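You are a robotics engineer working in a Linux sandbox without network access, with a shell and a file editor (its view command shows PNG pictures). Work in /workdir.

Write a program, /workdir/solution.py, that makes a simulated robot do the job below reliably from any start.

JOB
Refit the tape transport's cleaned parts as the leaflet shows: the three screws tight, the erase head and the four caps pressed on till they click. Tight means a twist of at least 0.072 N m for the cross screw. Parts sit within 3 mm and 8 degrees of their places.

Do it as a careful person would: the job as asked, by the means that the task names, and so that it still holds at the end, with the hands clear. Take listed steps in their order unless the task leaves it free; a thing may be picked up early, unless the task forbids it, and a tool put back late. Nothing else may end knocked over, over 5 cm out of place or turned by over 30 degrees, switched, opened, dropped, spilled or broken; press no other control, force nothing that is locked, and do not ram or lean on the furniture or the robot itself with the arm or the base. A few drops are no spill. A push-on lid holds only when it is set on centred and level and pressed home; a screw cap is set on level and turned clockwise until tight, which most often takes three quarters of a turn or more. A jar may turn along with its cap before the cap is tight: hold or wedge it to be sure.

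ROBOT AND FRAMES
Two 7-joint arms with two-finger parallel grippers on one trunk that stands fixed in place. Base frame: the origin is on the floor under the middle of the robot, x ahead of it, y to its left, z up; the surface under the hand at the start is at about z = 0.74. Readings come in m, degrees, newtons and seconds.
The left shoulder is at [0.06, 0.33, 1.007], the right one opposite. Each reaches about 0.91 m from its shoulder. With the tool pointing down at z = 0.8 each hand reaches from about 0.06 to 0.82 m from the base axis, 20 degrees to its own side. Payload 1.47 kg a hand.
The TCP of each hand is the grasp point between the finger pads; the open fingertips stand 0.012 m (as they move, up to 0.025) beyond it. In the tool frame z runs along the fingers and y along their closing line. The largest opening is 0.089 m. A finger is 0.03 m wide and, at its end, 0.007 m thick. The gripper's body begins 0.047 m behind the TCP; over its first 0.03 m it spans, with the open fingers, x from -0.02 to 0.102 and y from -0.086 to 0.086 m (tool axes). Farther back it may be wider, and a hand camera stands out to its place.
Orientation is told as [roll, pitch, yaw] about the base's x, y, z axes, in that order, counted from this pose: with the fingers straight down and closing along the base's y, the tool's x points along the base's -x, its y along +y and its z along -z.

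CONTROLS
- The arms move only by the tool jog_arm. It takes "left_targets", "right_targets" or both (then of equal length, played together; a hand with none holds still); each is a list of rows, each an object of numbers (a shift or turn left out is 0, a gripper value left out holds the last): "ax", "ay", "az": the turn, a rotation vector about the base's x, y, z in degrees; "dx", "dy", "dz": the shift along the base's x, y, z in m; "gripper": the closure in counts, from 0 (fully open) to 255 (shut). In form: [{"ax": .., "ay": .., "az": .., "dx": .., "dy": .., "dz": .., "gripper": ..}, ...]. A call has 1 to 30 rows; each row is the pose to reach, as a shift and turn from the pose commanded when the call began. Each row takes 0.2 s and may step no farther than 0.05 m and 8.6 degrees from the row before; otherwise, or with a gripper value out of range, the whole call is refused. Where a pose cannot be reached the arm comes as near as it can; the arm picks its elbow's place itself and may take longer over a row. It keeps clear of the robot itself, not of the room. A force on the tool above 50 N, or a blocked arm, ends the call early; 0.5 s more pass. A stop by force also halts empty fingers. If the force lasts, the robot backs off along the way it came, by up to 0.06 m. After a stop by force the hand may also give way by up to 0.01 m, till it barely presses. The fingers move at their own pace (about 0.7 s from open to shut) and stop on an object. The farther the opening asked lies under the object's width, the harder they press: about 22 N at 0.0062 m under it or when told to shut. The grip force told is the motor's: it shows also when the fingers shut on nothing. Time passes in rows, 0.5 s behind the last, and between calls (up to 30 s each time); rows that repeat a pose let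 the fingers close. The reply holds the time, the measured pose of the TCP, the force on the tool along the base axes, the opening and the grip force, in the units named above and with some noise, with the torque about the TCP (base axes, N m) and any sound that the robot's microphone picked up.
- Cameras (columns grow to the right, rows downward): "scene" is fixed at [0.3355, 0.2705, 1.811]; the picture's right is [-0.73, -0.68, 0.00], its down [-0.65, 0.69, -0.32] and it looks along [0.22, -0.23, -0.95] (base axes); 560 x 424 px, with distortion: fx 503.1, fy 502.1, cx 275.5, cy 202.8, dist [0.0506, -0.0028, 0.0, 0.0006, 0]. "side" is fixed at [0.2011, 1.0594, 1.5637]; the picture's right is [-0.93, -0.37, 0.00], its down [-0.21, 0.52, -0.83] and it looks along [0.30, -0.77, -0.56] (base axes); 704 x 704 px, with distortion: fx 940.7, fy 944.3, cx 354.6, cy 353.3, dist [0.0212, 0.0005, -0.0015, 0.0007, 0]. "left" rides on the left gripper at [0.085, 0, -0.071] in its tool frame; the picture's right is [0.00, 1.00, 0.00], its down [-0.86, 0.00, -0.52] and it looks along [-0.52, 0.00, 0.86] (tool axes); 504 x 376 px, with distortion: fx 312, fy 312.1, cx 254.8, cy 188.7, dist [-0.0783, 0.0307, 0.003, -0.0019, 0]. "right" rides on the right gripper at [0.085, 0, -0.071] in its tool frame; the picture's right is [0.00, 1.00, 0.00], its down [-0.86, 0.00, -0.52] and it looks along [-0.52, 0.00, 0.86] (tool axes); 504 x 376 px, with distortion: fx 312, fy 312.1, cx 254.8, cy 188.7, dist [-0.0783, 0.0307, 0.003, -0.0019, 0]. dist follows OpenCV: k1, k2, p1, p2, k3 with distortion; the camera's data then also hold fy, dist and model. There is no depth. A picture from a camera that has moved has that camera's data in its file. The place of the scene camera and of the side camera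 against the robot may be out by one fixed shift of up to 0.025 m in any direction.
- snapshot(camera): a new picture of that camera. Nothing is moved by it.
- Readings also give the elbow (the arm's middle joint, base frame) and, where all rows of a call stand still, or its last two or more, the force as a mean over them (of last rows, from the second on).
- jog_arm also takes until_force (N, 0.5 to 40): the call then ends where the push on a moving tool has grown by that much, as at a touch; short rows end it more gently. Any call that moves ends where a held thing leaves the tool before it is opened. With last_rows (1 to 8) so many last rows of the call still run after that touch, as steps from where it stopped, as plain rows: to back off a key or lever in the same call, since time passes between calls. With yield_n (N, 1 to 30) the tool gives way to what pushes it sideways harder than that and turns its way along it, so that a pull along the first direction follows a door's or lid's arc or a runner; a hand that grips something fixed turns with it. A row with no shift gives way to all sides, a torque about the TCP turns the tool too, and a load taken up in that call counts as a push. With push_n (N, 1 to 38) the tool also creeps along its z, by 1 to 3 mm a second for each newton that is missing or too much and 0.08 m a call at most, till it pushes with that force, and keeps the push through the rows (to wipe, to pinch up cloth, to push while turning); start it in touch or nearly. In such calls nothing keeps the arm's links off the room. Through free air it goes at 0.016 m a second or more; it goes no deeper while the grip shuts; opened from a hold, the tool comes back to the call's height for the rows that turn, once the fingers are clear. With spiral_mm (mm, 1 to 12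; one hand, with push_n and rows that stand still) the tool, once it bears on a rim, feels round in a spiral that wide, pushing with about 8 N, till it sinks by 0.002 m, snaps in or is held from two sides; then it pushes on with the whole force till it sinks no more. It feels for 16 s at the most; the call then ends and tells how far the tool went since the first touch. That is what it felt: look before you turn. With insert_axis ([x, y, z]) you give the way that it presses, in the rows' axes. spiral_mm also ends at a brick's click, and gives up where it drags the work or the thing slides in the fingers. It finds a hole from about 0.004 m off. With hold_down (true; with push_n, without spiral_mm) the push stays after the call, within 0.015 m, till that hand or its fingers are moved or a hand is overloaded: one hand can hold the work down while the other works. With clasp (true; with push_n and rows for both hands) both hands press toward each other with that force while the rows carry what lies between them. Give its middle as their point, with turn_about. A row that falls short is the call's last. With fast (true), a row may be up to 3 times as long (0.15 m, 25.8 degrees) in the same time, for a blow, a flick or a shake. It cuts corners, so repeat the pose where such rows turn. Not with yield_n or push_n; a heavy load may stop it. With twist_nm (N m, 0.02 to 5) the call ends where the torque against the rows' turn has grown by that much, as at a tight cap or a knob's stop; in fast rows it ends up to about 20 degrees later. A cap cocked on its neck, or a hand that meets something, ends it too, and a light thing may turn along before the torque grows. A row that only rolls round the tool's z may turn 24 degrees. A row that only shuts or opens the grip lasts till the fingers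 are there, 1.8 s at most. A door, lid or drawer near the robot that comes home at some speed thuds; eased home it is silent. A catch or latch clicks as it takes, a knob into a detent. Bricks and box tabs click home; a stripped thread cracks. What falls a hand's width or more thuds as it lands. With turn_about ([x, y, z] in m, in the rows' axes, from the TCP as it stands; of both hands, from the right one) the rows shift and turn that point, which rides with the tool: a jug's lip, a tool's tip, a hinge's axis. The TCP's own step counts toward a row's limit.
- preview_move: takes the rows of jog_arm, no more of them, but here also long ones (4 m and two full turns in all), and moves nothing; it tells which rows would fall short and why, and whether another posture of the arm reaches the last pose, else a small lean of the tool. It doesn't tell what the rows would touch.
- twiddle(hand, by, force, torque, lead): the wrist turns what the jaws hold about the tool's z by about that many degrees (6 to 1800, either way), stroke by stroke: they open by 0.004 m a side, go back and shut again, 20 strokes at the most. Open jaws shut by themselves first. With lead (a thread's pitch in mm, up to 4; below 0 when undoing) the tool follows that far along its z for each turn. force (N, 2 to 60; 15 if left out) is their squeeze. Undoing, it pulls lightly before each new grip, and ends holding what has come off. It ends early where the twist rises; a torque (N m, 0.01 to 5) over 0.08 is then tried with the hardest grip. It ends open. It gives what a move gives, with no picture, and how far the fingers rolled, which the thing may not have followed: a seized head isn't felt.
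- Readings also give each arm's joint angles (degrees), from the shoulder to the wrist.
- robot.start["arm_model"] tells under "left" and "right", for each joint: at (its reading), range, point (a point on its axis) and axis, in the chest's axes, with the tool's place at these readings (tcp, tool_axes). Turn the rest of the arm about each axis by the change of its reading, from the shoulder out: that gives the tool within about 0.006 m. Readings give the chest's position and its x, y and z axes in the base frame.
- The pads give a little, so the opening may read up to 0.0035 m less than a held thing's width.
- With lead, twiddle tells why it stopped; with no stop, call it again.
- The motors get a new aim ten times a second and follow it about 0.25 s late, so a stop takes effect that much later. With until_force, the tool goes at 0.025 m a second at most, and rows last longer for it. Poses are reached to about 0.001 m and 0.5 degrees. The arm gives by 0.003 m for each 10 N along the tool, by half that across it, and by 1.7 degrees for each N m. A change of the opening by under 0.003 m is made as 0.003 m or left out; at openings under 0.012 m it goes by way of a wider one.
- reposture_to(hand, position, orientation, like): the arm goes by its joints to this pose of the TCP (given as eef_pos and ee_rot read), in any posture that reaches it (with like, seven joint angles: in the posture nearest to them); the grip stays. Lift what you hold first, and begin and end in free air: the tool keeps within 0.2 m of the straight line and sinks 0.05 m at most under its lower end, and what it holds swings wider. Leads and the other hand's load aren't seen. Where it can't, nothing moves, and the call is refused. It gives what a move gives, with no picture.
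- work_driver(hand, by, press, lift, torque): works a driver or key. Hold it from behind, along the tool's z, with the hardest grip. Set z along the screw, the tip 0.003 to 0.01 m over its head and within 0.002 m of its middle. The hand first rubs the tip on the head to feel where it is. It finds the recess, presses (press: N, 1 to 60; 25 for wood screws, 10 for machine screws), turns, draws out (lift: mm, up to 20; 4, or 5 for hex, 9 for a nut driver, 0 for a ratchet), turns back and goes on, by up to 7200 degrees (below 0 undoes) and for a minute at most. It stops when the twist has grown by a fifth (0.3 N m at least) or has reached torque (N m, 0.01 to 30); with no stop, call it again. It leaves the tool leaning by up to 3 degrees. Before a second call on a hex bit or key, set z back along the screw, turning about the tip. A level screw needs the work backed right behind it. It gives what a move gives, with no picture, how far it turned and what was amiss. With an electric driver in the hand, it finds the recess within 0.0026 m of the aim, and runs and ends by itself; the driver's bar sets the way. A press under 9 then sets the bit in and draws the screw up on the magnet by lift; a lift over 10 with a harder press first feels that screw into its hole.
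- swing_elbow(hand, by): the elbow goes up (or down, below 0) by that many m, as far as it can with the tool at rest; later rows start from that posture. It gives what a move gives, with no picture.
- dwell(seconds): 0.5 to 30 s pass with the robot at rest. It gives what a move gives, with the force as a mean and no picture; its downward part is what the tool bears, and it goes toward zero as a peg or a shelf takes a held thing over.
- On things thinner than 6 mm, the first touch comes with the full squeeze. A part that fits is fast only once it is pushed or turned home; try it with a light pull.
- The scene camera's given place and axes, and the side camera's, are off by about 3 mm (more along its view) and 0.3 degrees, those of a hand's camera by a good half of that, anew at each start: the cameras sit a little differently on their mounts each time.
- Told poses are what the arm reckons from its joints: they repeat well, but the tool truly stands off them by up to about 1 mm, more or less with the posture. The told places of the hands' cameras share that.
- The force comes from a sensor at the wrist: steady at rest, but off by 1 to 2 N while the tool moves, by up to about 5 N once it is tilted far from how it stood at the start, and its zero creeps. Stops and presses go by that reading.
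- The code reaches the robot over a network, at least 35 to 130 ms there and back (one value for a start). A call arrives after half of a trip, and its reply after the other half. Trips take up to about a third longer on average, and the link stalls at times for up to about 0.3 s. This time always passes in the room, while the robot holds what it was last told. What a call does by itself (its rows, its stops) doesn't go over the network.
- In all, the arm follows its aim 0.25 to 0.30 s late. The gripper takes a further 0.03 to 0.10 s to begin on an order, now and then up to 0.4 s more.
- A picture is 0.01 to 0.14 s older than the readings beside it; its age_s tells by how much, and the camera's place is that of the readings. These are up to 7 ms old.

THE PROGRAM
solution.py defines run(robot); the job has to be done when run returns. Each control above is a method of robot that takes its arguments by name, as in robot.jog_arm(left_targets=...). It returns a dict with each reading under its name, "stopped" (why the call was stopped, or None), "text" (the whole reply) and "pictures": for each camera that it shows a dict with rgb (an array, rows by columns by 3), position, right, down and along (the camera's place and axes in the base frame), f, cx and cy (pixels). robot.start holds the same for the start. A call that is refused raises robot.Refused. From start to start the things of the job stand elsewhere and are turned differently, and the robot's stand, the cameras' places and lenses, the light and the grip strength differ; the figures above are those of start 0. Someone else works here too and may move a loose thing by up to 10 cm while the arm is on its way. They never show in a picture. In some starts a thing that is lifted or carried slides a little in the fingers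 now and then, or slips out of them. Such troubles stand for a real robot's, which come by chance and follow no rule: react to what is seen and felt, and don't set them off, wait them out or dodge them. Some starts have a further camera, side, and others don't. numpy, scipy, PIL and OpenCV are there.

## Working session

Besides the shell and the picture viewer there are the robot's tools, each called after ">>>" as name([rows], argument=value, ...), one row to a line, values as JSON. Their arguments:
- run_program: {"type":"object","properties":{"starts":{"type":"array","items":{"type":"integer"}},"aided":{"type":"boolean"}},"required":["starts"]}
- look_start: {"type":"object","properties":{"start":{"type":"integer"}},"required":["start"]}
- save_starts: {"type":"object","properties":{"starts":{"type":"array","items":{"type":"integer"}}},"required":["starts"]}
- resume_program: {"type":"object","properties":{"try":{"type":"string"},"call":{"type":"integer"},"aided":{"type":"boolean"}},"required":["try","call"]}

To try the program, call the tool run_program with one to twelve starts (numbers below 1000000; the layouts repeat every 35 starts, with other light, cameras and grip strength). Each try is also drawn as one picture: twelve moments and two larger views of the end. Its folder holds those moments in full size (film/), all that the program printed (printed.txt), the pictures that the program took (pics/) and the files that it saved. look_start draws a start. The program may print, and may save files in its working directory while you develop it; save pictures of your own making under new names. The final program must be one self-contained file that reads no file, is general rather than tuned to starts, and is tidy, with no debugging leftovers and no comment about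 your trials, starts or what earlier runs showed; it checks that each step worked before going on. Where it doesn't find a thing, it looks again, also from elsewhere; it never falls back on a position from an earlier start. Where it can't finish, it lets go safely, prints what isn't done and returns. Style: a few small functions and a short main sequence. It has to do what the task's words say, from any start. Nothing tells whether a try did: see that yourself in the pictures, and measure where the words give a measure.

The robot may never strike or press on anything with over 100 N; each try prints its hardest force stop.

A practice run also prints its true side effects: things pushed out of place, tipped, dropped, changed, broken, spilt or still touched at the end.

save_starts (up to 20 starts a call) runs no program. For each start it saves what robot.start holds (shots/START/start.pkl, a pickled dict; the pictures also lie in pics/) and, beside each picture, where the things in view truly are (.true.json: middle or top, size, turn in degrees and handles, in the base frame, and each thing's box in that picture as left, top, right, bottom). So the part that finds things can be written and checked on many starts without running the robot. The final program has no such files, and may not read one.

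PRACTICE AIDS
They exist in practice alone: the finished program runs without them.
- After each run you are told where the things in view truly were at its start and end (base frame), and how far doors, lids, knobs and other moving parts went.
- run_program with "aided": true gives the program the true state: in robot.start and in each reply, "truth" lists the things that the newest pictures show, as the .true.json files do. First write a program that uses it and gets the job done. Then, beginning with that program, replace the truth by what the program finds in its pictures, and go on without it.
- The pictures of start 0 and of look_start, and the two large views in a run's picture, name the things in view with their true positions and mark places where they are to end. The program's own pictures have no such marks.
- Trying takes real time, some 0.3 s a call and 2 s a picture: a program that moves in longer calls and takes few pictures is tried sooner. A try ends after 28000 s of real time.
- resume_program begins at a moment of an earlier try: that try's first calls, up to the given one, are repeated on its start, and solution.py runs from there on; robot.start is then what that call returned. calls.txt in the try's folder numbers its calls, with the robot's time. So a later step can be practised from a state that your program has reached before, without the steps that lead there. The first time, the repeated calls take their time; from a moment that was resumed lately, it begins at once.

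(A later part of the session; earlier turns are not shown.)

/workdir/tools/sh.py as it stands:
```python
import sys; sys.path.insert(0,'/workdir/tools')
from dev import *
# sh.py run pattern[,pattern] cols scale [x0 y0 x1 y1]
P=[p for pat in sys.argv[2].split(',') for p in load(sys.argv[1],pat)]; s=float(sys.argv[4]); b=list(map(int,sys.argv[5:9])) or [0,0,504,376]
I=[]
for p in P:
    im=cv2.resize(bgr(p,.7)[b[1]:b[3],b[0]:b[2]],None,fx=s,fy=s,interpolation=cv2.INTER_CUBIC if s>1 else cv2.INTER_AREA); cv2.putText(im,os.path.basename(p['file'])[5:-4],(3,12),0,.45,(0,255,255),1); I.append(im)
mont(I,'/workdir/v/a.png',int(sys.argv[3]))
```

>>> resume_program(try="018_start0", call=134)

```text
start 0: the program ran to its end; ended at 747 s after 46 calls; force stops 0; side effects: mech driver is still touched; picture: runs/021_start0/film.png
truly, at the start (base frame, m): tape transport chassis middle [0.617, -0.059, 0.781], turned -69.0 degrees; thrust washer middle [0.613, 0.13, 0.756], turned -90.0 degrees; supply reel table middle [0.703, 0.13, 0.759], turned -90.0 degrees; thrust washer middle [0.613, 0.19, 0.756], turned -90.0 degrees; take-up reel table middle [0.735, 0.245, 0.759], turned -172.0 degrees; idler wheel middle [0.605, 0.317, 0.754], turned -103.0 degrees; pinch roller middle [0.555, 0.257, 0.758], turned -121.0 degrees; guide roller middle [0.496, 0.17, 0.759], turned 86.0 degrees; guide roller middle [0.533, 0.14, 0.759], turned -141.0 degrees; guide roller middle [0.49, 0.273, 0.759], turned 42.0 degrees; head drum middle [0.596, 0.424, 0.746], turned 125.0 degrees; audio head middle [0.784, -0.156, 0.756], turned -55.0 degrees; retaining cap middle [0.684, -0.458, 0.753], turned 41.0 degrees; retaining cap middle [0.752, -0.434,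 0.753], turned -28.0 degrees; retaining cap middle [0.645, -0.337, 0.753], turned 158.0 degrees; retaining cap middle [0.603, -0.504, 0.745], turned -23.0 degrees
truly, at the end (base frame, m): tape transport chassis middle [0.618, -0.059, 0.781], turned -69.0 degrees; thrust washer middle [0.614, 0.13, 0.756], turned -90.0 degrees; supply reel table middle [0.704, 0.13, 0.759], turned -90.0 degrees; thrust washer middle [0.614, 0.19, 0.756], turned -90.0 degrees; take-up reel table middle [0.736, 0.245, 0.759], turned -172.0 degrees; idler wheel middle [0.606, 0.317, 0.754], turned -103.0 degrees; pinch roller middle [0.556, 0.257, 0.758], turned -121.0 degrees; guide roller middle [0.497, 0.17, 0.759], turned 86.0 degrees; guide roller middle [0.534, 0.14, 0.759], turned -141.0 degrees; guide roller middle [0.491, 0.273, 0.759], turned 42.0 degrees; head drum middle [0.65, -0.025, 0.802], turned -70.0 degrees; audio head middle [0.689, -0.084, 0.802], turned -69.0 degrees; retaining cap middle [0.685, -0.458, 0.753], turned 41.0 degrees; retaining cap middle [0.753, -0.434, 0.753], turned -28.0 degrees; retaining cap middle [0.646, -0.337, 0.753], turned 158.0 degrees; retaining cap middle [0.603, -0.504, 0.745], turned -23.0 degrees
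```

```bash
cd /workdir && grep -v "^{" runs/021_start0/log.txt; python tools/sh.py 021 '*' 8 2.2 215 80 300 170
```

```text
LEAN 6 0.598292963890354
REFUSED the controller broke the call off; the robot may have moved
work 58s l 306.8 err [0. 0. 0.] pos [627.6   1.  991.1] F [-0.1 -0.2  0.3] T [0.   0.02 0.  ] w 29.2 22.1 
 rot [-5.   3.7 85. ] [ 12.8  35.2  26.   68.9 -14.4  72.9 -57.5]
LEAN 10 0.5682064840147037
work 37s l 350.4 err [0. 0. 0.] pos [613.7   8.2 990.2] F [ 0.9 -0.8  1.1] T [-0.17 -0.18 -0.01] w 29.2 22.1 turned: 358.0
 rot [-9.8 -0.5 49.4] [  6.6  28.6  30.9  81.4 -15.   64.2 -92.1]
LEAN 14 0.5380370948842661
REFUSED the controller broke the call off; the robot may have moved
work 58s l 415.1 err [0. 0. 0.] pos [605.6   5.  989.4] F [ 0.2 -0.1 -0.5] T [ 0.    0.05 -0.01] w 29.2 21.8 
 rot [ -2.4  -8.2 -15.3] [   0.4   31.1   41.4   81.1  -22.4   67.2 -152.1]
LEAN 10 0.5674413353883638
REFUSED the controller broke the call off; the robot may have moved
work 55s l 478.9 err [0. 0. 0.] pos [605.2   8.6 985.6] F [ 0.2 -0.1  0.2] T [0.   0.02 0.  ] w 29.2 22.6 
 rot [ -7.    9.6 107.2] [ 13.2  23.6  20.9  87.9  -8.5  58.2 -36.8]
work 48s l 526.8 err [0. 0. 0.] pos [605.8   6.3 988.7] F [ 0.1 -0.1 -0.5] T [ 0.01  0.05 -0.01] w 29.2 21.6 turned: 221.0
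 rot [ -2.5  -7.3 -17.3] [   1.1   31.6   40.5   79.9  -21.4   68.4 -154.8]
work 25s l 552.2 err [0. 0. 0.] pos [617.   -5.  985.9] F [ 0.2 -0.1 -0.4] T [ 0.01  0.06 -0.02] w 29.2 22.1 turned: 358.0
 rot [  4.2  10.7 177.3] [23.7 26.7 10.2 81.8 -7.  60.6 32.1]
work 19s l 570.9 err [0. 0. 0.] pos [619.9  -4.7 985.8] F [ 0.3  0.  -0.4] T [-0.02  0.08 -0.02] w 29.2 21.6 turned: 359.0
 rot [-8.2  8.3 96.2] [ 12.5  28.5  23.8  81.1 -11.3  61.1 -46.2]
LEAN 2 0.6270559099045645
TORQUE 0.13
work 53s l 630.2 err [0. 0. 0.] pos [607.7   3.2 989.6] F [ 0.2  0.1 -0.5] T [-0.03  0.06 -0.02] w 29.7 21.1 turned: 31.0
 rot [-4.6 -6.1 -9. ] [   2.3   32.2   39.1   78.3  -19.6   68.9 -147.7]
TORQUE 0.2
work 10s l 640.4 err [0. 0. 0.] pos [615.7  -4.9 984.9] F [-0.1  0.   0.6] T [ 0.04 -0.08  0.02] w 29.7 21.6 turned: 55.0 | stopped: the bit has left its recess
 rot [   9.4    8.6 -148.8] [29.1 25.5  3.8 83.7 -5.8 58.7 65.4]
TORQUE 0.3
work 37s l 677.1 err [0. 0. 0.] pos [615.   -8.6 986.1] F [ 0.1 -0.2 -0.5] T [ 0.01  0.04 -0.01] w 29.2 22.5 turned: 119.0
 rot [-8.5  8.  88.3] [ 11.6  28.4  25.1  81.6 -10.6  61.1 -54.1]
TORQUE 0.45
work 10s l 686.9 err [0. 0. 0.] pos [623.4 -15.8 984.7] F [ 0.4 -0.4 -0.2] T [ 0.    0.04 -0.01] w 29.2 21.9 turned: 55.0 | stopped: the bit has left its recess
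 rot [  10.8    6.9 -141.3] [30.1 27.9  3.1 80.1 -5.2 59.7 72.9]
TORQUE 0.7
work 60s l 747.0 err [0. 0. 0.] pos [623.9 -23.1 985.1] F [ 0.1 -0.3 -0.5] T [ 0.02  0.04 -0.01] w 29.7 22.0 turned: 119.0
 rot [-5.7 -5.2  5.2] [   7.9   38.6   37.7   68.8  -22.9   72.  -131.8]
```

View /workdir/v/a.png

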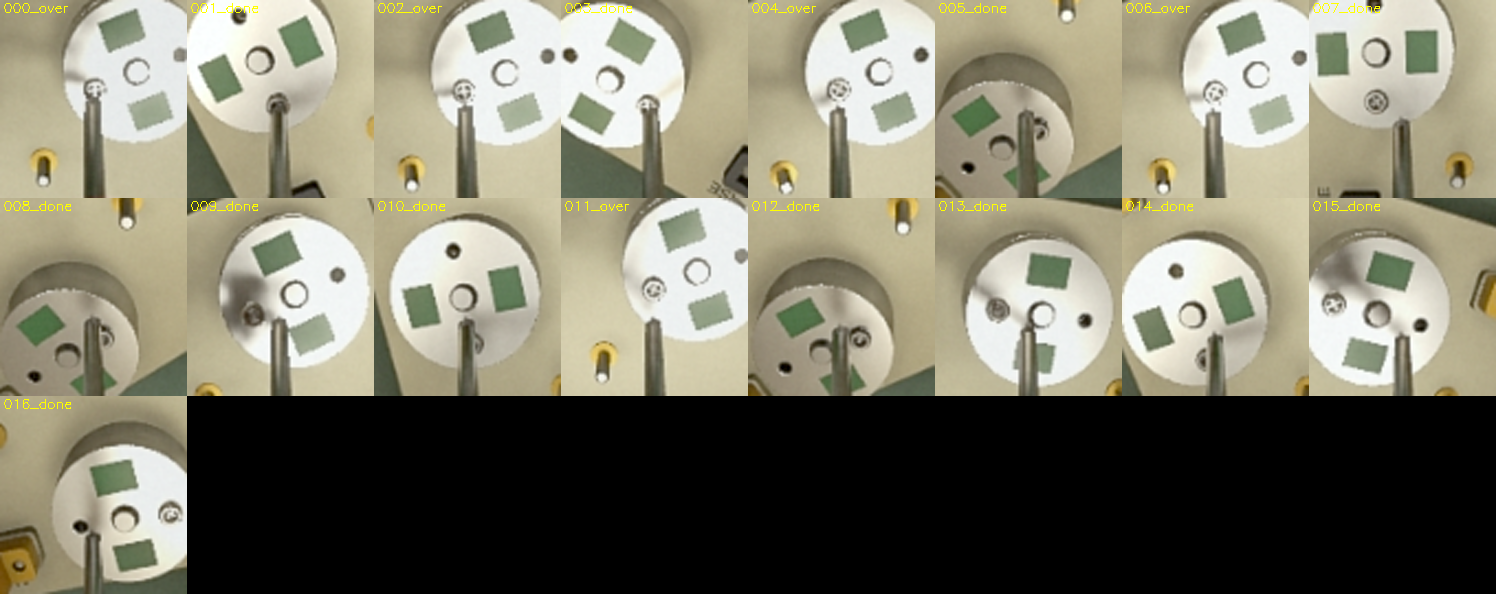

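```bash
cd /workdir; ls; ls src tools fit runs
```

```text
ex1.py
ex2.py
ex3.py
ex4.py
ex5.py
ex6.py
ex7.py
ex8.py
exarm.py
exdrv.py
exlib.py
exscrew.py
exturn.py
exwork.py
fit
m1.py
mk.sh
pics
runs
shots
solution.py
src
start0
tools
v
fit:
ch.pkl
ch.py
ch2.pkl
ch2.py
ch3.py
drv.py
fing.py
parts.py

runs:
003_start0
004_start0
005_start0
005_start1
005_start2
005_start3
006_start13
006_start16
006_start19
006_start20
006_start5
006_start6
006_start7
006_start8
007_start0
008_start0
009_start0
010_start0
011_start0
012_start0
013_start0
014_start0
015_start0
016_start0
017_start0
018_start0
019_start0
020_start0
021_start0

src:
00_head.py
10_shapes.py
15_models.py
20_view.py
30_arm.py

tools:
base.py
bundle.py
dev.py
ld.py
mont.py
sh.py
tab.py
```

```bash
cd /workdir; cat src/00_head.py src/10_shapes.py src/15_models.py
```

```text
"""Refits the cleaned parts of a tape transport in the order of its leaflet."""
import itertools

import cv2
import numpy as np
from scipy.spatial.transform import Rotation

MM = 0.001
X, Y, Z = np.eye(3)


class Trouble(Exception):
    """A step did not work out; the message says what was seen or felt."""


# ---------------------------------------------------------------- poses

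def turn(axis, degrees):
    """The pose that only turns about an axis."""
    out = np.eye(4)
    out[:3, :3] = Rotation.from_rotvec(np.asarray(axis, float) * degrees, degrees=True).as_matrix()
    return out


def shift(vector):
    """The pose that only shifts."""
    out = np.eye(4)
    out[:3, 3] = vector
    return out


def apply(pose, points):
    return points @ pose[:3, :3].T + pose[:3, 3]


def inverse(pose):
    return np.linalg.inv(pose)


def unit(vectors):
    return vectors / np.maximum(np.linalg.norm(vectors, axis=-1, keepdims=True), 1e-12)


def difference(start, goal):
    """Shift and rotation vector (radians), both in base axes, that lead from one pose to another."""
    spin = Rotation.from_matrix(goal[:3, :3] @ start[:3, :3].T).as_rotvec()
    return np.r_[goal[:3, 3] - start[:3, 3], spin]


def moved(pose, step):
    """The pose after a step as difference() gives it."""
    out = shift(pose[:3, 3] + step[:3])
    out[:3, :3] = Rotation.from_rotvec(step[3:]).as_matrix() @ pose[:3, :3]
    return out


def angle(a, b):
    """Degrees between two directions."""
    return np.degrees(np.arccos(np.clip(unit(a) @ unit(b), -1, 1)))


# ---------------------------------------------------------------- shapes (sizes in mm)

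def prism(outline, z0, z1, side=0, top=None, taper=1.0):
    """A convex solid over an anticlockwise outline: its faces as (corners, colour), and if it is round."""
    outline = np.array(outline, float)
    middle = outline.mean(0)
    low = np.c_[outline, np.full(len(outline), z0)] * MM
    high = np.c_[middle + taper * (outline - middle), np.full(len(outline), z1)] * MM
    walls = [(np.array([low[i - 1], low[i], high[i], high[i - 1]]), side) for i in range(len(low))]
    return [(low[::-1], top or side), (high, top or side)] + walls


def rod(x, y, radius, z0, z1, side=0, top=None, taper=1.0):
    around = np.linspace(0, 2 * np.pi, 36 if radius > 12 else 20, endpoint=False)
    radius = radius * (1 + around[1] ** 2 / 12)
    return prism(np.c_[x + radius * np.cos(around), y + radius * np.sin(around)], z0, z1, side, top, taper)


def block(x, y, width, depth, z0, z1, side=0, top=None, rounding=0):
    signs = np.array([[1, 1], [-1, 1], [-1, -1], [1, -1]])
    bends = np.radians(np.arange(4)[:, None] * 90 + (np.linspace(0, 90, 4) if rounding else [0]))
    corners = (signs * [width / 2 - rounding, depth / 2 - rounding])[:, None]
    outline = corners + rounding * np.stack([np.cos(bends), np.sin(bends)], -1)
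    return prism(outline.reshape(-1, 2) + [x, y], z0, z1, side, top)


def lathe(profile):
    """Solids for a turned body through (z, radius) stations."""
    return [rod(0, 0, r0, z0, z1, taper=r1 / r0) for (z0, r0), (z1, r1) in zip(profile, profile[1:])]


def placed(pose, solids):
    return [[(apply(pose, corners), colour) for corners, colour in solid] for solid in solids]


def face_points(corners, gap):
    """Points spread over a convex face, about a gap apart."""
    middle = corners.mean(0)
    along = unit(corners[1] - corners[0])
    axes = np.array([along, np.cross(unit(np.cross(along, corners[2] - corners[1])), along)])
    flat = (corners - middle) @ axes.T
    low, size = flat.min(0), np.ptp(flat, axis=0)
    counts = np.maximum(1, np.round(size / gap)).astype(int)
    grid = low + (np.indices(counts).reshape(2, -1).T + 0.5) * size / counts
    sides, arms = np.roll(flat, -1, 0) - flat, grid[:, None] - flat
    inside = (sides[:, 0] * arms[..., 1] - sides[:, 1] * arms[..., 0] >= 0).all(1)
    return middle + grid[inside] @ axes, np.prod(size / counts)


class Shape:
    """A thing made of convex solids, with points on its edges and on its skin."""

    def __init__(self, solids, gap=1.5, edge_gap=None, smooth=False):
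        self.solids = solids
        self.starts = np.cumsum([0] + [len(solid) for solid in solids[:-1]])
        faces = [face for solid in solids for face in solid]
        self.normals = unit(np.array([np.cross(c[1] - c[0], c[2] - c[1]) for c, _ in faces]))
        self.offsets = np.array([normal @ c[0] for normal, (c, _) in zip(self.normals, faces)])
        self.corners = np.vstack([c for c, _ in faces])
        self.middle = (self.corners.min(0) + self.corners.max(0)) / 2
        self.radius = np.linalg.norm(self.corners - self.middle, axis=1).max()
        self.find_edges((edge_gap or gap) * MM, smooth)

    def find_edges(self, gap, smooth):
        rows = []
        for start, solid in zip(self.starts, self.solids):
            count = len(solid) - 2
            for i, (wall, _) in enumerate(solid[2:]):
                for a, b, other in ((0, 1, 0), (2, 3, 1), (1, 2, 2 + (i + 1) % count))[2 * smooth:]:
                    steps = int(round(np.linalg.norm(wall[b] - wall[a]) / gap)) or int(other < 2)
                    rows += [[*(wall[a] + (wall[b] - wall[a]) * (k + 0.5) / steps), *unit(wall[b] - wall[a]),
                              start + 2 + i, start + other] for k in range(steps)]
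        rows = np.array(rows)
        self.edge_points, self.edge_ways, self.edge_faces = rows[:, :3], rows[:, 3:6], rows[:, 6:].astype(int)
        self.edge_sharp = np.prod(self.normals[self.edge_faces], axis=1).sum(1) < 0.85

    def distance(self, points):
        """How far points lie outside (at the least), or inside if below 0."""
        heights = points @ self.normals.T - self.offsets
        return np.maximum.reduceat(heights, self.starts, axis=1).min(1)

    def hides(self, eye, points):
        """Which points lie behind the shape, seen from the eye."""
        slope = (points - eye) @ self.normals.T
        reach = (self.offsets - self.normals @ eye) / np.where(slope == 0, 1e-12, slope)
        enter = np.maximum.reduceat(np.where(slope < 0, reach, 0), self.starts, axis=1)
        leave = np.minimum.reduceat(np.where(slope >= 0, reach, 1), self.starts, axis=1)
        return (enter + 0.002 < leave).any(1)

    def edges_seen(self, eye):
        """Indices of the edge points that show from the eye: creases and outlines."""
        front = (self.normals @ eye > self.offsets)[self.edge_faces]
        shown = np.flatnonzero(np.where(self.edge_sharp, front.any(1), front[:, 0] != front[:, 1]))
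        return shown[~self.hides(eye, self.edge_points[shown])]



def hole(x, y, radius, z):
    """The mouth of a hole in a level face."""
    return rod(x, y, radius, z - 0.05, z + 0.05)


def post(x, y, height, collar):
    return [rod(x, y, collar, -0.1, 0.55), rod(x, y, 2.95, 0, height), rod(x, y, 2.95, height, height + 1.5, taper=0.5)]


def fingertip(opening):
    """How far the fingers' ends stand beyond the tool point."""
    return np.sqrt(0.055 ** 2 - (opening / 2 - 0.009) ** 2) - 0.030


def fingers(opening):
    finger = [block(0, 19.8, 29.3, 38, 0, 1.94, rounding=3.6), block(0, 20, 31.8, 40, 1.94, 6.9, rounding=3.9),
              block(0, 23.6, 15.6, 24, 5.9, 13.9)]
    root = shift([0, opening / 2, fingertip(opening)]) @ turn(X, -90)
    return Shape(placed(root, finger) + placed(turn(Z, 180) @ root, finger))


POSTS = {"supply": (-58, -47, 32.7, 8.23), "idler": (0, -47, 20.8, 8.23), "take-up": (58, -47, 32.7, 8.23),
         "guide 1": (-72, 12, 25.2, 6.23), "guide 2": (28, 6, 25.2, 6.23), "guide 3": (100, 62, 25.2, 6.23),
         "pinch": (99, 12, 28.6, 8.23)}
CHASSIS = Shape([block(0, 0, 238.8, 168.9, -3, 0), *(s for p in POSTS.values() for s in post(*p)), rod(84.6, 16, 2.9, 0, 25),
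                 rod(-20, 42, 28.9, 0, 16), rod(-20, 42, 4.9, 15, 32.3), hole(-38, 42, 2.44, 16), hole(-2, 42, 2.44, 16),
                 block(48, 58, 48, 18, 0, 6), rod(31, 58, 2.5, 5, 13), hole(64, 58, 2.42, 6),
                 block(-95, 56, 24, 18, 0, 10), block(-95, 56, 14.5, 8.5, 9.95, 10.05),
                 *(hole(i * 110.1, j * 76.6, 2.8, 0) for i in (-1, 1) for j in (-1, 1))], edge_gap=2)
DRUM = Shape([rod(0, 0, 29, 0, 12), hole(0, 0, 5.4, 12), hole(-18, 0, 2.9, 12), hole(18, 0, 2.9, 12),
              block(0, 17, 16.3, 12.3, 11, 12.3), block(0, -17, 16.3, 12.3, 11, 12.3)])
AUDIO = Shape([block(0, 0, 46, 16, 0, 12, rounding=3), block(-3, 0, 17, 15, 1, 32), hole(-17, 0, 2.75, 12), hole(16, 0, 2.75, 12)], 1)
ERASE = Shape([block(0, 0, 14, 8, 1, 11), block(0, 0, 17.6, 13.6, 10, 32, rounding=1.5)], 1)
GUIDE = Shape([rod(0, 0, 8, 0, 2.1), rod(0, 0, 6.8, 1, 21), rod(0, 0, 8, 19.9, 22), hole(0, 0, 3.26, 22), hole(0, 0, 3.26, 0)], 1)
WASHER = Shape([rod(0, 0, 11, 0, 2), hole(0, 0, 3.55, 2)], 1)
REEL = Shape([rod(0, 0, 27, 0, 8.4), rod(0, 0, 9.55, 1, 22), hole(0, 0, 3.25, 22)])
IDLER = Shape([rod(0, 0, 16, 1, 11), rod(0, 0, 12, 0, 12), hole(0, 0, 3.22, 12)])
PINCH = Shape([rod(0, 0, 10.45, 1, 19), rod(0, 0, 5.3, 0, 20), hole(0, 0, 3.2, 20)], 1)
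CAP = Shape([rod(0, 0, 6.85, 0, 11), hole(0, 0, 3, 0)], 1)
SCREW = Shape([rod(0, 0, 2.1, 0, 17), rod(0, 0, 4.2, 16, 19.3)], 0.7)
RACK = Shape([block(0, 0, 100, 16, 0, 9), *(hole(x, 0, 2.35, 9) for x in (-35, 0, 35))])
STAND = Shape([block(0, 0, 24, 18, 0, 10), block(0, 0, 14.8, 8.8, 9.95, 10.05)], 1)
DRIVER = Shape(lathe([(0, 0.6), (4.5, 2.5), (100, 2.5), (100.1, 6), (101.5, 9.8), (105, 13), (111, 13.3), (122, 12),
                      (135, 14.1), (148, 16), (194, 16.4), (199, 14.2), (202.5, 8.5), (204, 2)]), smooth=True)
RAILS = Shape([block(x, 0, 4, 200, 0, 3.8) for x in (-24, 24)], 4)
```

```bash
cd /workdir; cat src/20_view.py src/30_arm.py; cat mk.sh
```

```text
# ---------------------------------------------------------------- seeing

class View:
    """A picture, the place of its camera, and what stands in the camera's way as (shape, pose)."""

    def __init__(self, picture, pose, screens=()):
        self.pose = pose
        self.eye = self.pose[:3, 3]
        self.lens = np.array([[picture["f"], 0, picture["cx"]], [0, picture["fy"], picture["cy"]], [0, 0, 1]])
        self.dist = np.array(picture["dist"], float)
        self.image = cv2.GaussianBlur(picture["rgb"].astype(np.float32), (0, 0), 0.6)
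        self.screens = list(screens)

    def project(self, points):
        local = (points - self.eye) @ self.pose[:3, :3]
        flat = np.clip(local[..., :2] / np.maximum(local[..., 2:], 1e-3), -1.5, 1.5)
        x, y = flat[..., 0], flat[..., 1]
        k1, k2, p1, p2 = self.dist[:4]
        r2 = x * x + y * y
        gain = 1 + k1 * r2 + k2 * r2 * r2 + 2 * p1 * y + 2 * p2 * x
        return np.stack([x * gain + p2 * r2, y * gain + p1 * r2], -1) * self.lens[[0, 1], [0, 1]] + self.lens[:2, 2]

    def on_plane(self, pixels, height):
        """Where the rays through pixels meet a level plane."""
        flat = cv2.undistortPoints(np.reshape(pixels, (-1, 1, 2)).astype(float), self.lens, self.dist)[:, 0]
        rays = np.c_[flat, np.ones(len(flat))] @ self.pose[:3, :3].T
        return self.eye + rays * (height - self.eye[2]) / np.minimum(rays[:, 2:], -1e-3)

    def shows(self, points, border=3):
        """Which points lie in the picture and behind none of the screens."""
        pixels = self.project(points)
        free = ((pixels > border) & (pixels < np.array(self.image.shape[1::-1]) - 1 - border)).all(1)
        for shape, pose in self.screens:
            if free.any():
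                back = inverse(pose)
                free[free] = ~shape.hides(apply(back, self.eye), apply(back, points[free]))
        return free


def sample(image, pixels):
    pixels = pixels.astype(np.float32)
    return cv2.remap(image, pixels[..., 0], pixels[..., 1], cv2.INTER_LINEAR, borderMode=cv2.BORDER_REPLICATE)


def match_edges(view, shape, pose, spread):
    """For each edge point in sight: index, normal in the picture, pixels to the likeliest edge, its strength."""
    index = shape.edges_seen(apply(inverse(pose), view.eye))
    index = index[view.shows(apply(pose, shape.edge_points[index]))]
    if not len(index):
        return index, np.zeros((0, 2)), np.zeros(0), np.zeros(0)
    pixels = view.project(apply(pose, shape.edge_points[index]))
    way = unit(view.project(apply(pose, shape.edge_points[index] + MM * shape.edge_ways[index])) - pixels)
    normal = way[:, ::-1] * [1, -1]
    steps = np.arange(-np.ceil(2.5 * spread) - 1, np.ceil(2.5 * spread) + 1.1, 0.5)
    line = pixels[:, None] + steps[:, None] * normal[:, None]
    colours = sum(sample(view.image, line + side * way[:, None]) for side in (-0.7, 0, 0.7)) / 3
    change = np.linalg.norm(colours[:, 2:] - colours[:, :-2], axis=2)
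    before, here, after, steps = change[:, :-2], change[:, 1:-1], change[:, 2:], steps[2:-2]
    strength = here / (here + 4 + 0.12 * colours[:, 2:-2].mean(2))
    merit = strength ** 2 * ((here >= before) & (here >= after)) * np.exp(-0.5 * (steps / spread) ** 2)
    best = np.arange(len(index)), merit.argmax(1)
    refined = 0.25 * (after - before)[best] / np.maximum((2 * here - before - after)[best], 1e-3)
    return index, normal, steps[best[1]] + np.clip(refined, -0.25, 0.25), strength[best] * (merit[best] > 0)


def fit(shape, pose, views, slack, spreads=(4, 3, 2, 1.5, 1, 1)):
    """Moves a shape till its edges lie on those in the views; slack is the 6 x 6 leeway of the first guess.

    Gives the pose and how well the edges agree, from 0 to 1."""
    start = pose = pose @ shift(shape.middle)
    home, stiffness, quality = shift(-shape.middle), np.linalg.inv(slack @ slack.T), 0.0
    for spread in spreads:
        rows, gaps, strengths = [], [], []
        for view in views:
            index, normal, gap, strength = match_edges(view, shape, pose @ home, spread)
            points = shape.edge_points[index] - shape.middle
            nudged = view.project(np.array([apply(moved(pose, 1e-5 * step), points) for step in np.eye(7, 6)]))
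            rows.append(((nudged[:6] - nudged[6]) * normal).sum(2).T / 1e-5)
            gaps.append(gap)
            strengths.append(strength)
        rows, gaps, strengths = np.vstack(rows), np.concatenate(gaps), np.concatenate(strengths)
        if len(gaps) < 8:
            return start @ home, 0.0
        step, pull = np.zeros(6), stiffness @ difference(pose, start)
        for _ in range(4):
            weights = strengths ** 2 / (1 + ((gaps - rows @ step) / (0.5 * spread)) ** 2) / spread ** 2
            step = np.linalg.solve((rows.T * weights) @ rows + stiffness, (rows.T * weights) @ gaps + pull)
        pose = moved(pose, step)
        quality = np.mean(strengths * np.exp(-0.5 * ((gaps - rows @ step) / 0.7) ** 2))
    return pose @ home, quality


def leeway(millimetres, degrees, axes=np.eye(3)):
    """The slack of fit(): how far a guess may be off along and about the given axes."""
    sizes = np.r_[np.ones(3) * millimetres * MM, np.radians(np.ones(3) * degrees)]
    return np.kron(np.eye(2), axes[:3, :3]) * sizes



# ---------------------------------------------------------------- arms

DOWN = turn(Y, 180)
CAMERA = shift([0.085, 0, -0.071]) @ turn(Y, -31.1) @ turn(Z, 90)
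FULL = 0.0888


def dot(a, b):
    return (a * b).sum(-1)


def swing(a, b, axis):
    """Radians from one direction to another about an axis."""
    return np.arctan2(dot(np.cross(a, b), axis), dot(a, b))


def apart(a, b):
    """How far two poses differ: the shift, with the turn counted at 0.1 m from its axis."""
    return np.linalg.norm(difference(a, b) * [1, 1, 1, 0.1, 0.1, 0.1])


def between(start, goal, step=0.045, degrees=8.0):
    """Evenly spaced poses after the start, up to the goal."""
    way = difference(start, goal)
    count = int(np.ceil(max(np.linalg.norm(way[:3]) / step, np.degrees(np.linalg.norm(way[3:])) / degrees, 1)))
    return [moved(start, way * (i + 1) / count) for i in range(count)]


class Arm:
    """One arm with its hand and camera."""

    def __init__(self, robot, side):
        self.robot, self.side, self.reply = robot, side, robot.start
        self.sign = 1 if side == "left" else -1
        shoulder = robot.start["arm_model"][side]["point"][0]
        self.shoulder = robot.start["chest position"] + np.dot(shoulder, robot.start["chest axes"])
        self.aim = self.pose
        self.mount = CAMERA

    def read(self, name):
        return np.array(self.reply[f"{self.side}_{name}"])

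    @property
    def pose(self):
        roll, pitch, yaw = self.read("ee_rot")
        return shift(self.read("eef_pos")) @ turn(Z, yaw) @ turn(Y, pitch) @ turn(X, roll) @ DOWN

    def joints(self, poses):
        """Joint angles that give tool poses with the elbow straight up, and how far the arm is stretched."""
        upper, lower, z = 0.2977, 0.3512, poses[..., :3, 2]
        hub = poses[..., :3, 3] - 0.2468 * z - self.shoulder
        forearm = unit(hub * [1, 1, 0])
        for _ in range(8):
            lever = unit(forearm - z * dot(forearm, z)[..., None])
            wrist = hub - 0.076 * lever
            out, span = unit(wrist * [1, 1, 0]), np.linalg.norm(wrist, axis=-1)
            slope, excess = np.arccos(wrist[..., 2] / span), (upper ** 2 - lower ** 2) / span
            lift = slope - np.arccos(np.clip((span + excess) / (2 * upper), -1, 1)) - 0.1773
            dip = slope + np.arccos(np.clip((span - excess) / (2 * lower), -1, 1)) + 0.2225
            forearm = out * np.sin(dip)[..., None] + Z * np.cos(dip)[..., None]
        angles = [swing(X, out, Z), lift, 0 * lift, dip - lift, swing(np.cross(Z, out), np.cross(lever, z), forearm),
                  np.arccos(np.clip(dot(forearm, z), -1, 1)), swing(lever, poses[..., :3, 0], z)]
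        return np.degrees(np.stack(angles, -1)) * np.where(np.arange(7) % 2, 1, -self.sign), span

    def reaches(self, poses):
        """Which tool poses the arm takes with ease: not at full stretch, nor with a straight or wound-up wrist."""
        angles, span = self.joints(poses)
        return (span < 0.642) & (abs(angles[..., 4]) < 110) & (angles[..., 5] > 14) & (abs(angles[..., 6]) < 166)

    def jog(self, poses, opening=None, **options):
        """Moves through poses; gives why it stopped early, if it did."""
        for first in range(0, len(poses), 30):
            rows = []
            for pose in poses[first:first + 30]:
                way = difference(self.aim, pose)
                rows.append(dict(zip(("dx", "dy", "dz", "ax", "ay", "az"), map(float, [*way[:3], *np.degrees(way[3:])]))))
                if opening is not None:
                    rows[-1]["gripper"] = int(round(np.clip(255 * (1 - opening / FULL), 0, 255)))
            self.reply = self.robot.jog_arm(**{f"{self.side}_targets": rows}, **options)
            stopped = self.reply["stopped"] or ("it fell short" if apart(self.pose, pose) > 0.004 else None)
            self.aim = self.pose if stopped or "push_n" in options else pose
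            if stopped:
                return stopped
        return None

    def go(self, goal, opening=None, step=0.045, **options):
        return self.jog(between(self.aim, goal, step), opening, **options)

    def reposture(self, goal):
        """Goes to a pose by the joints, ending with the elbow straight up."""
        self.reply = self.robot.reposture_to(
            hand=self.side, position=goal[:3, 3].tolist(), like=self.joints(goal)[0].tolist(),
            orientation=Rotation.from_matrix((goal @ DOWN)[:3, :3]).as_euler("xyz", degrees=True).tolist())
        self.aim = self.pose if self.reply["stopped"] else goal

    def look(self, *screens):
        """A view through the hand's camera, once the arm is at rest."""
        picture = self.robot.snapshot(camera=self.side)["pictures"][self.side]
        return View(picture, self.pose @ self.mount, [(fingers(float(self.read("width"))), self.pose), *screens])
cat src/00_head.py src/10_shapes.py src/15_models.py src/20_view.py src/30_arm.py exlib.py $1 > solution.py
```

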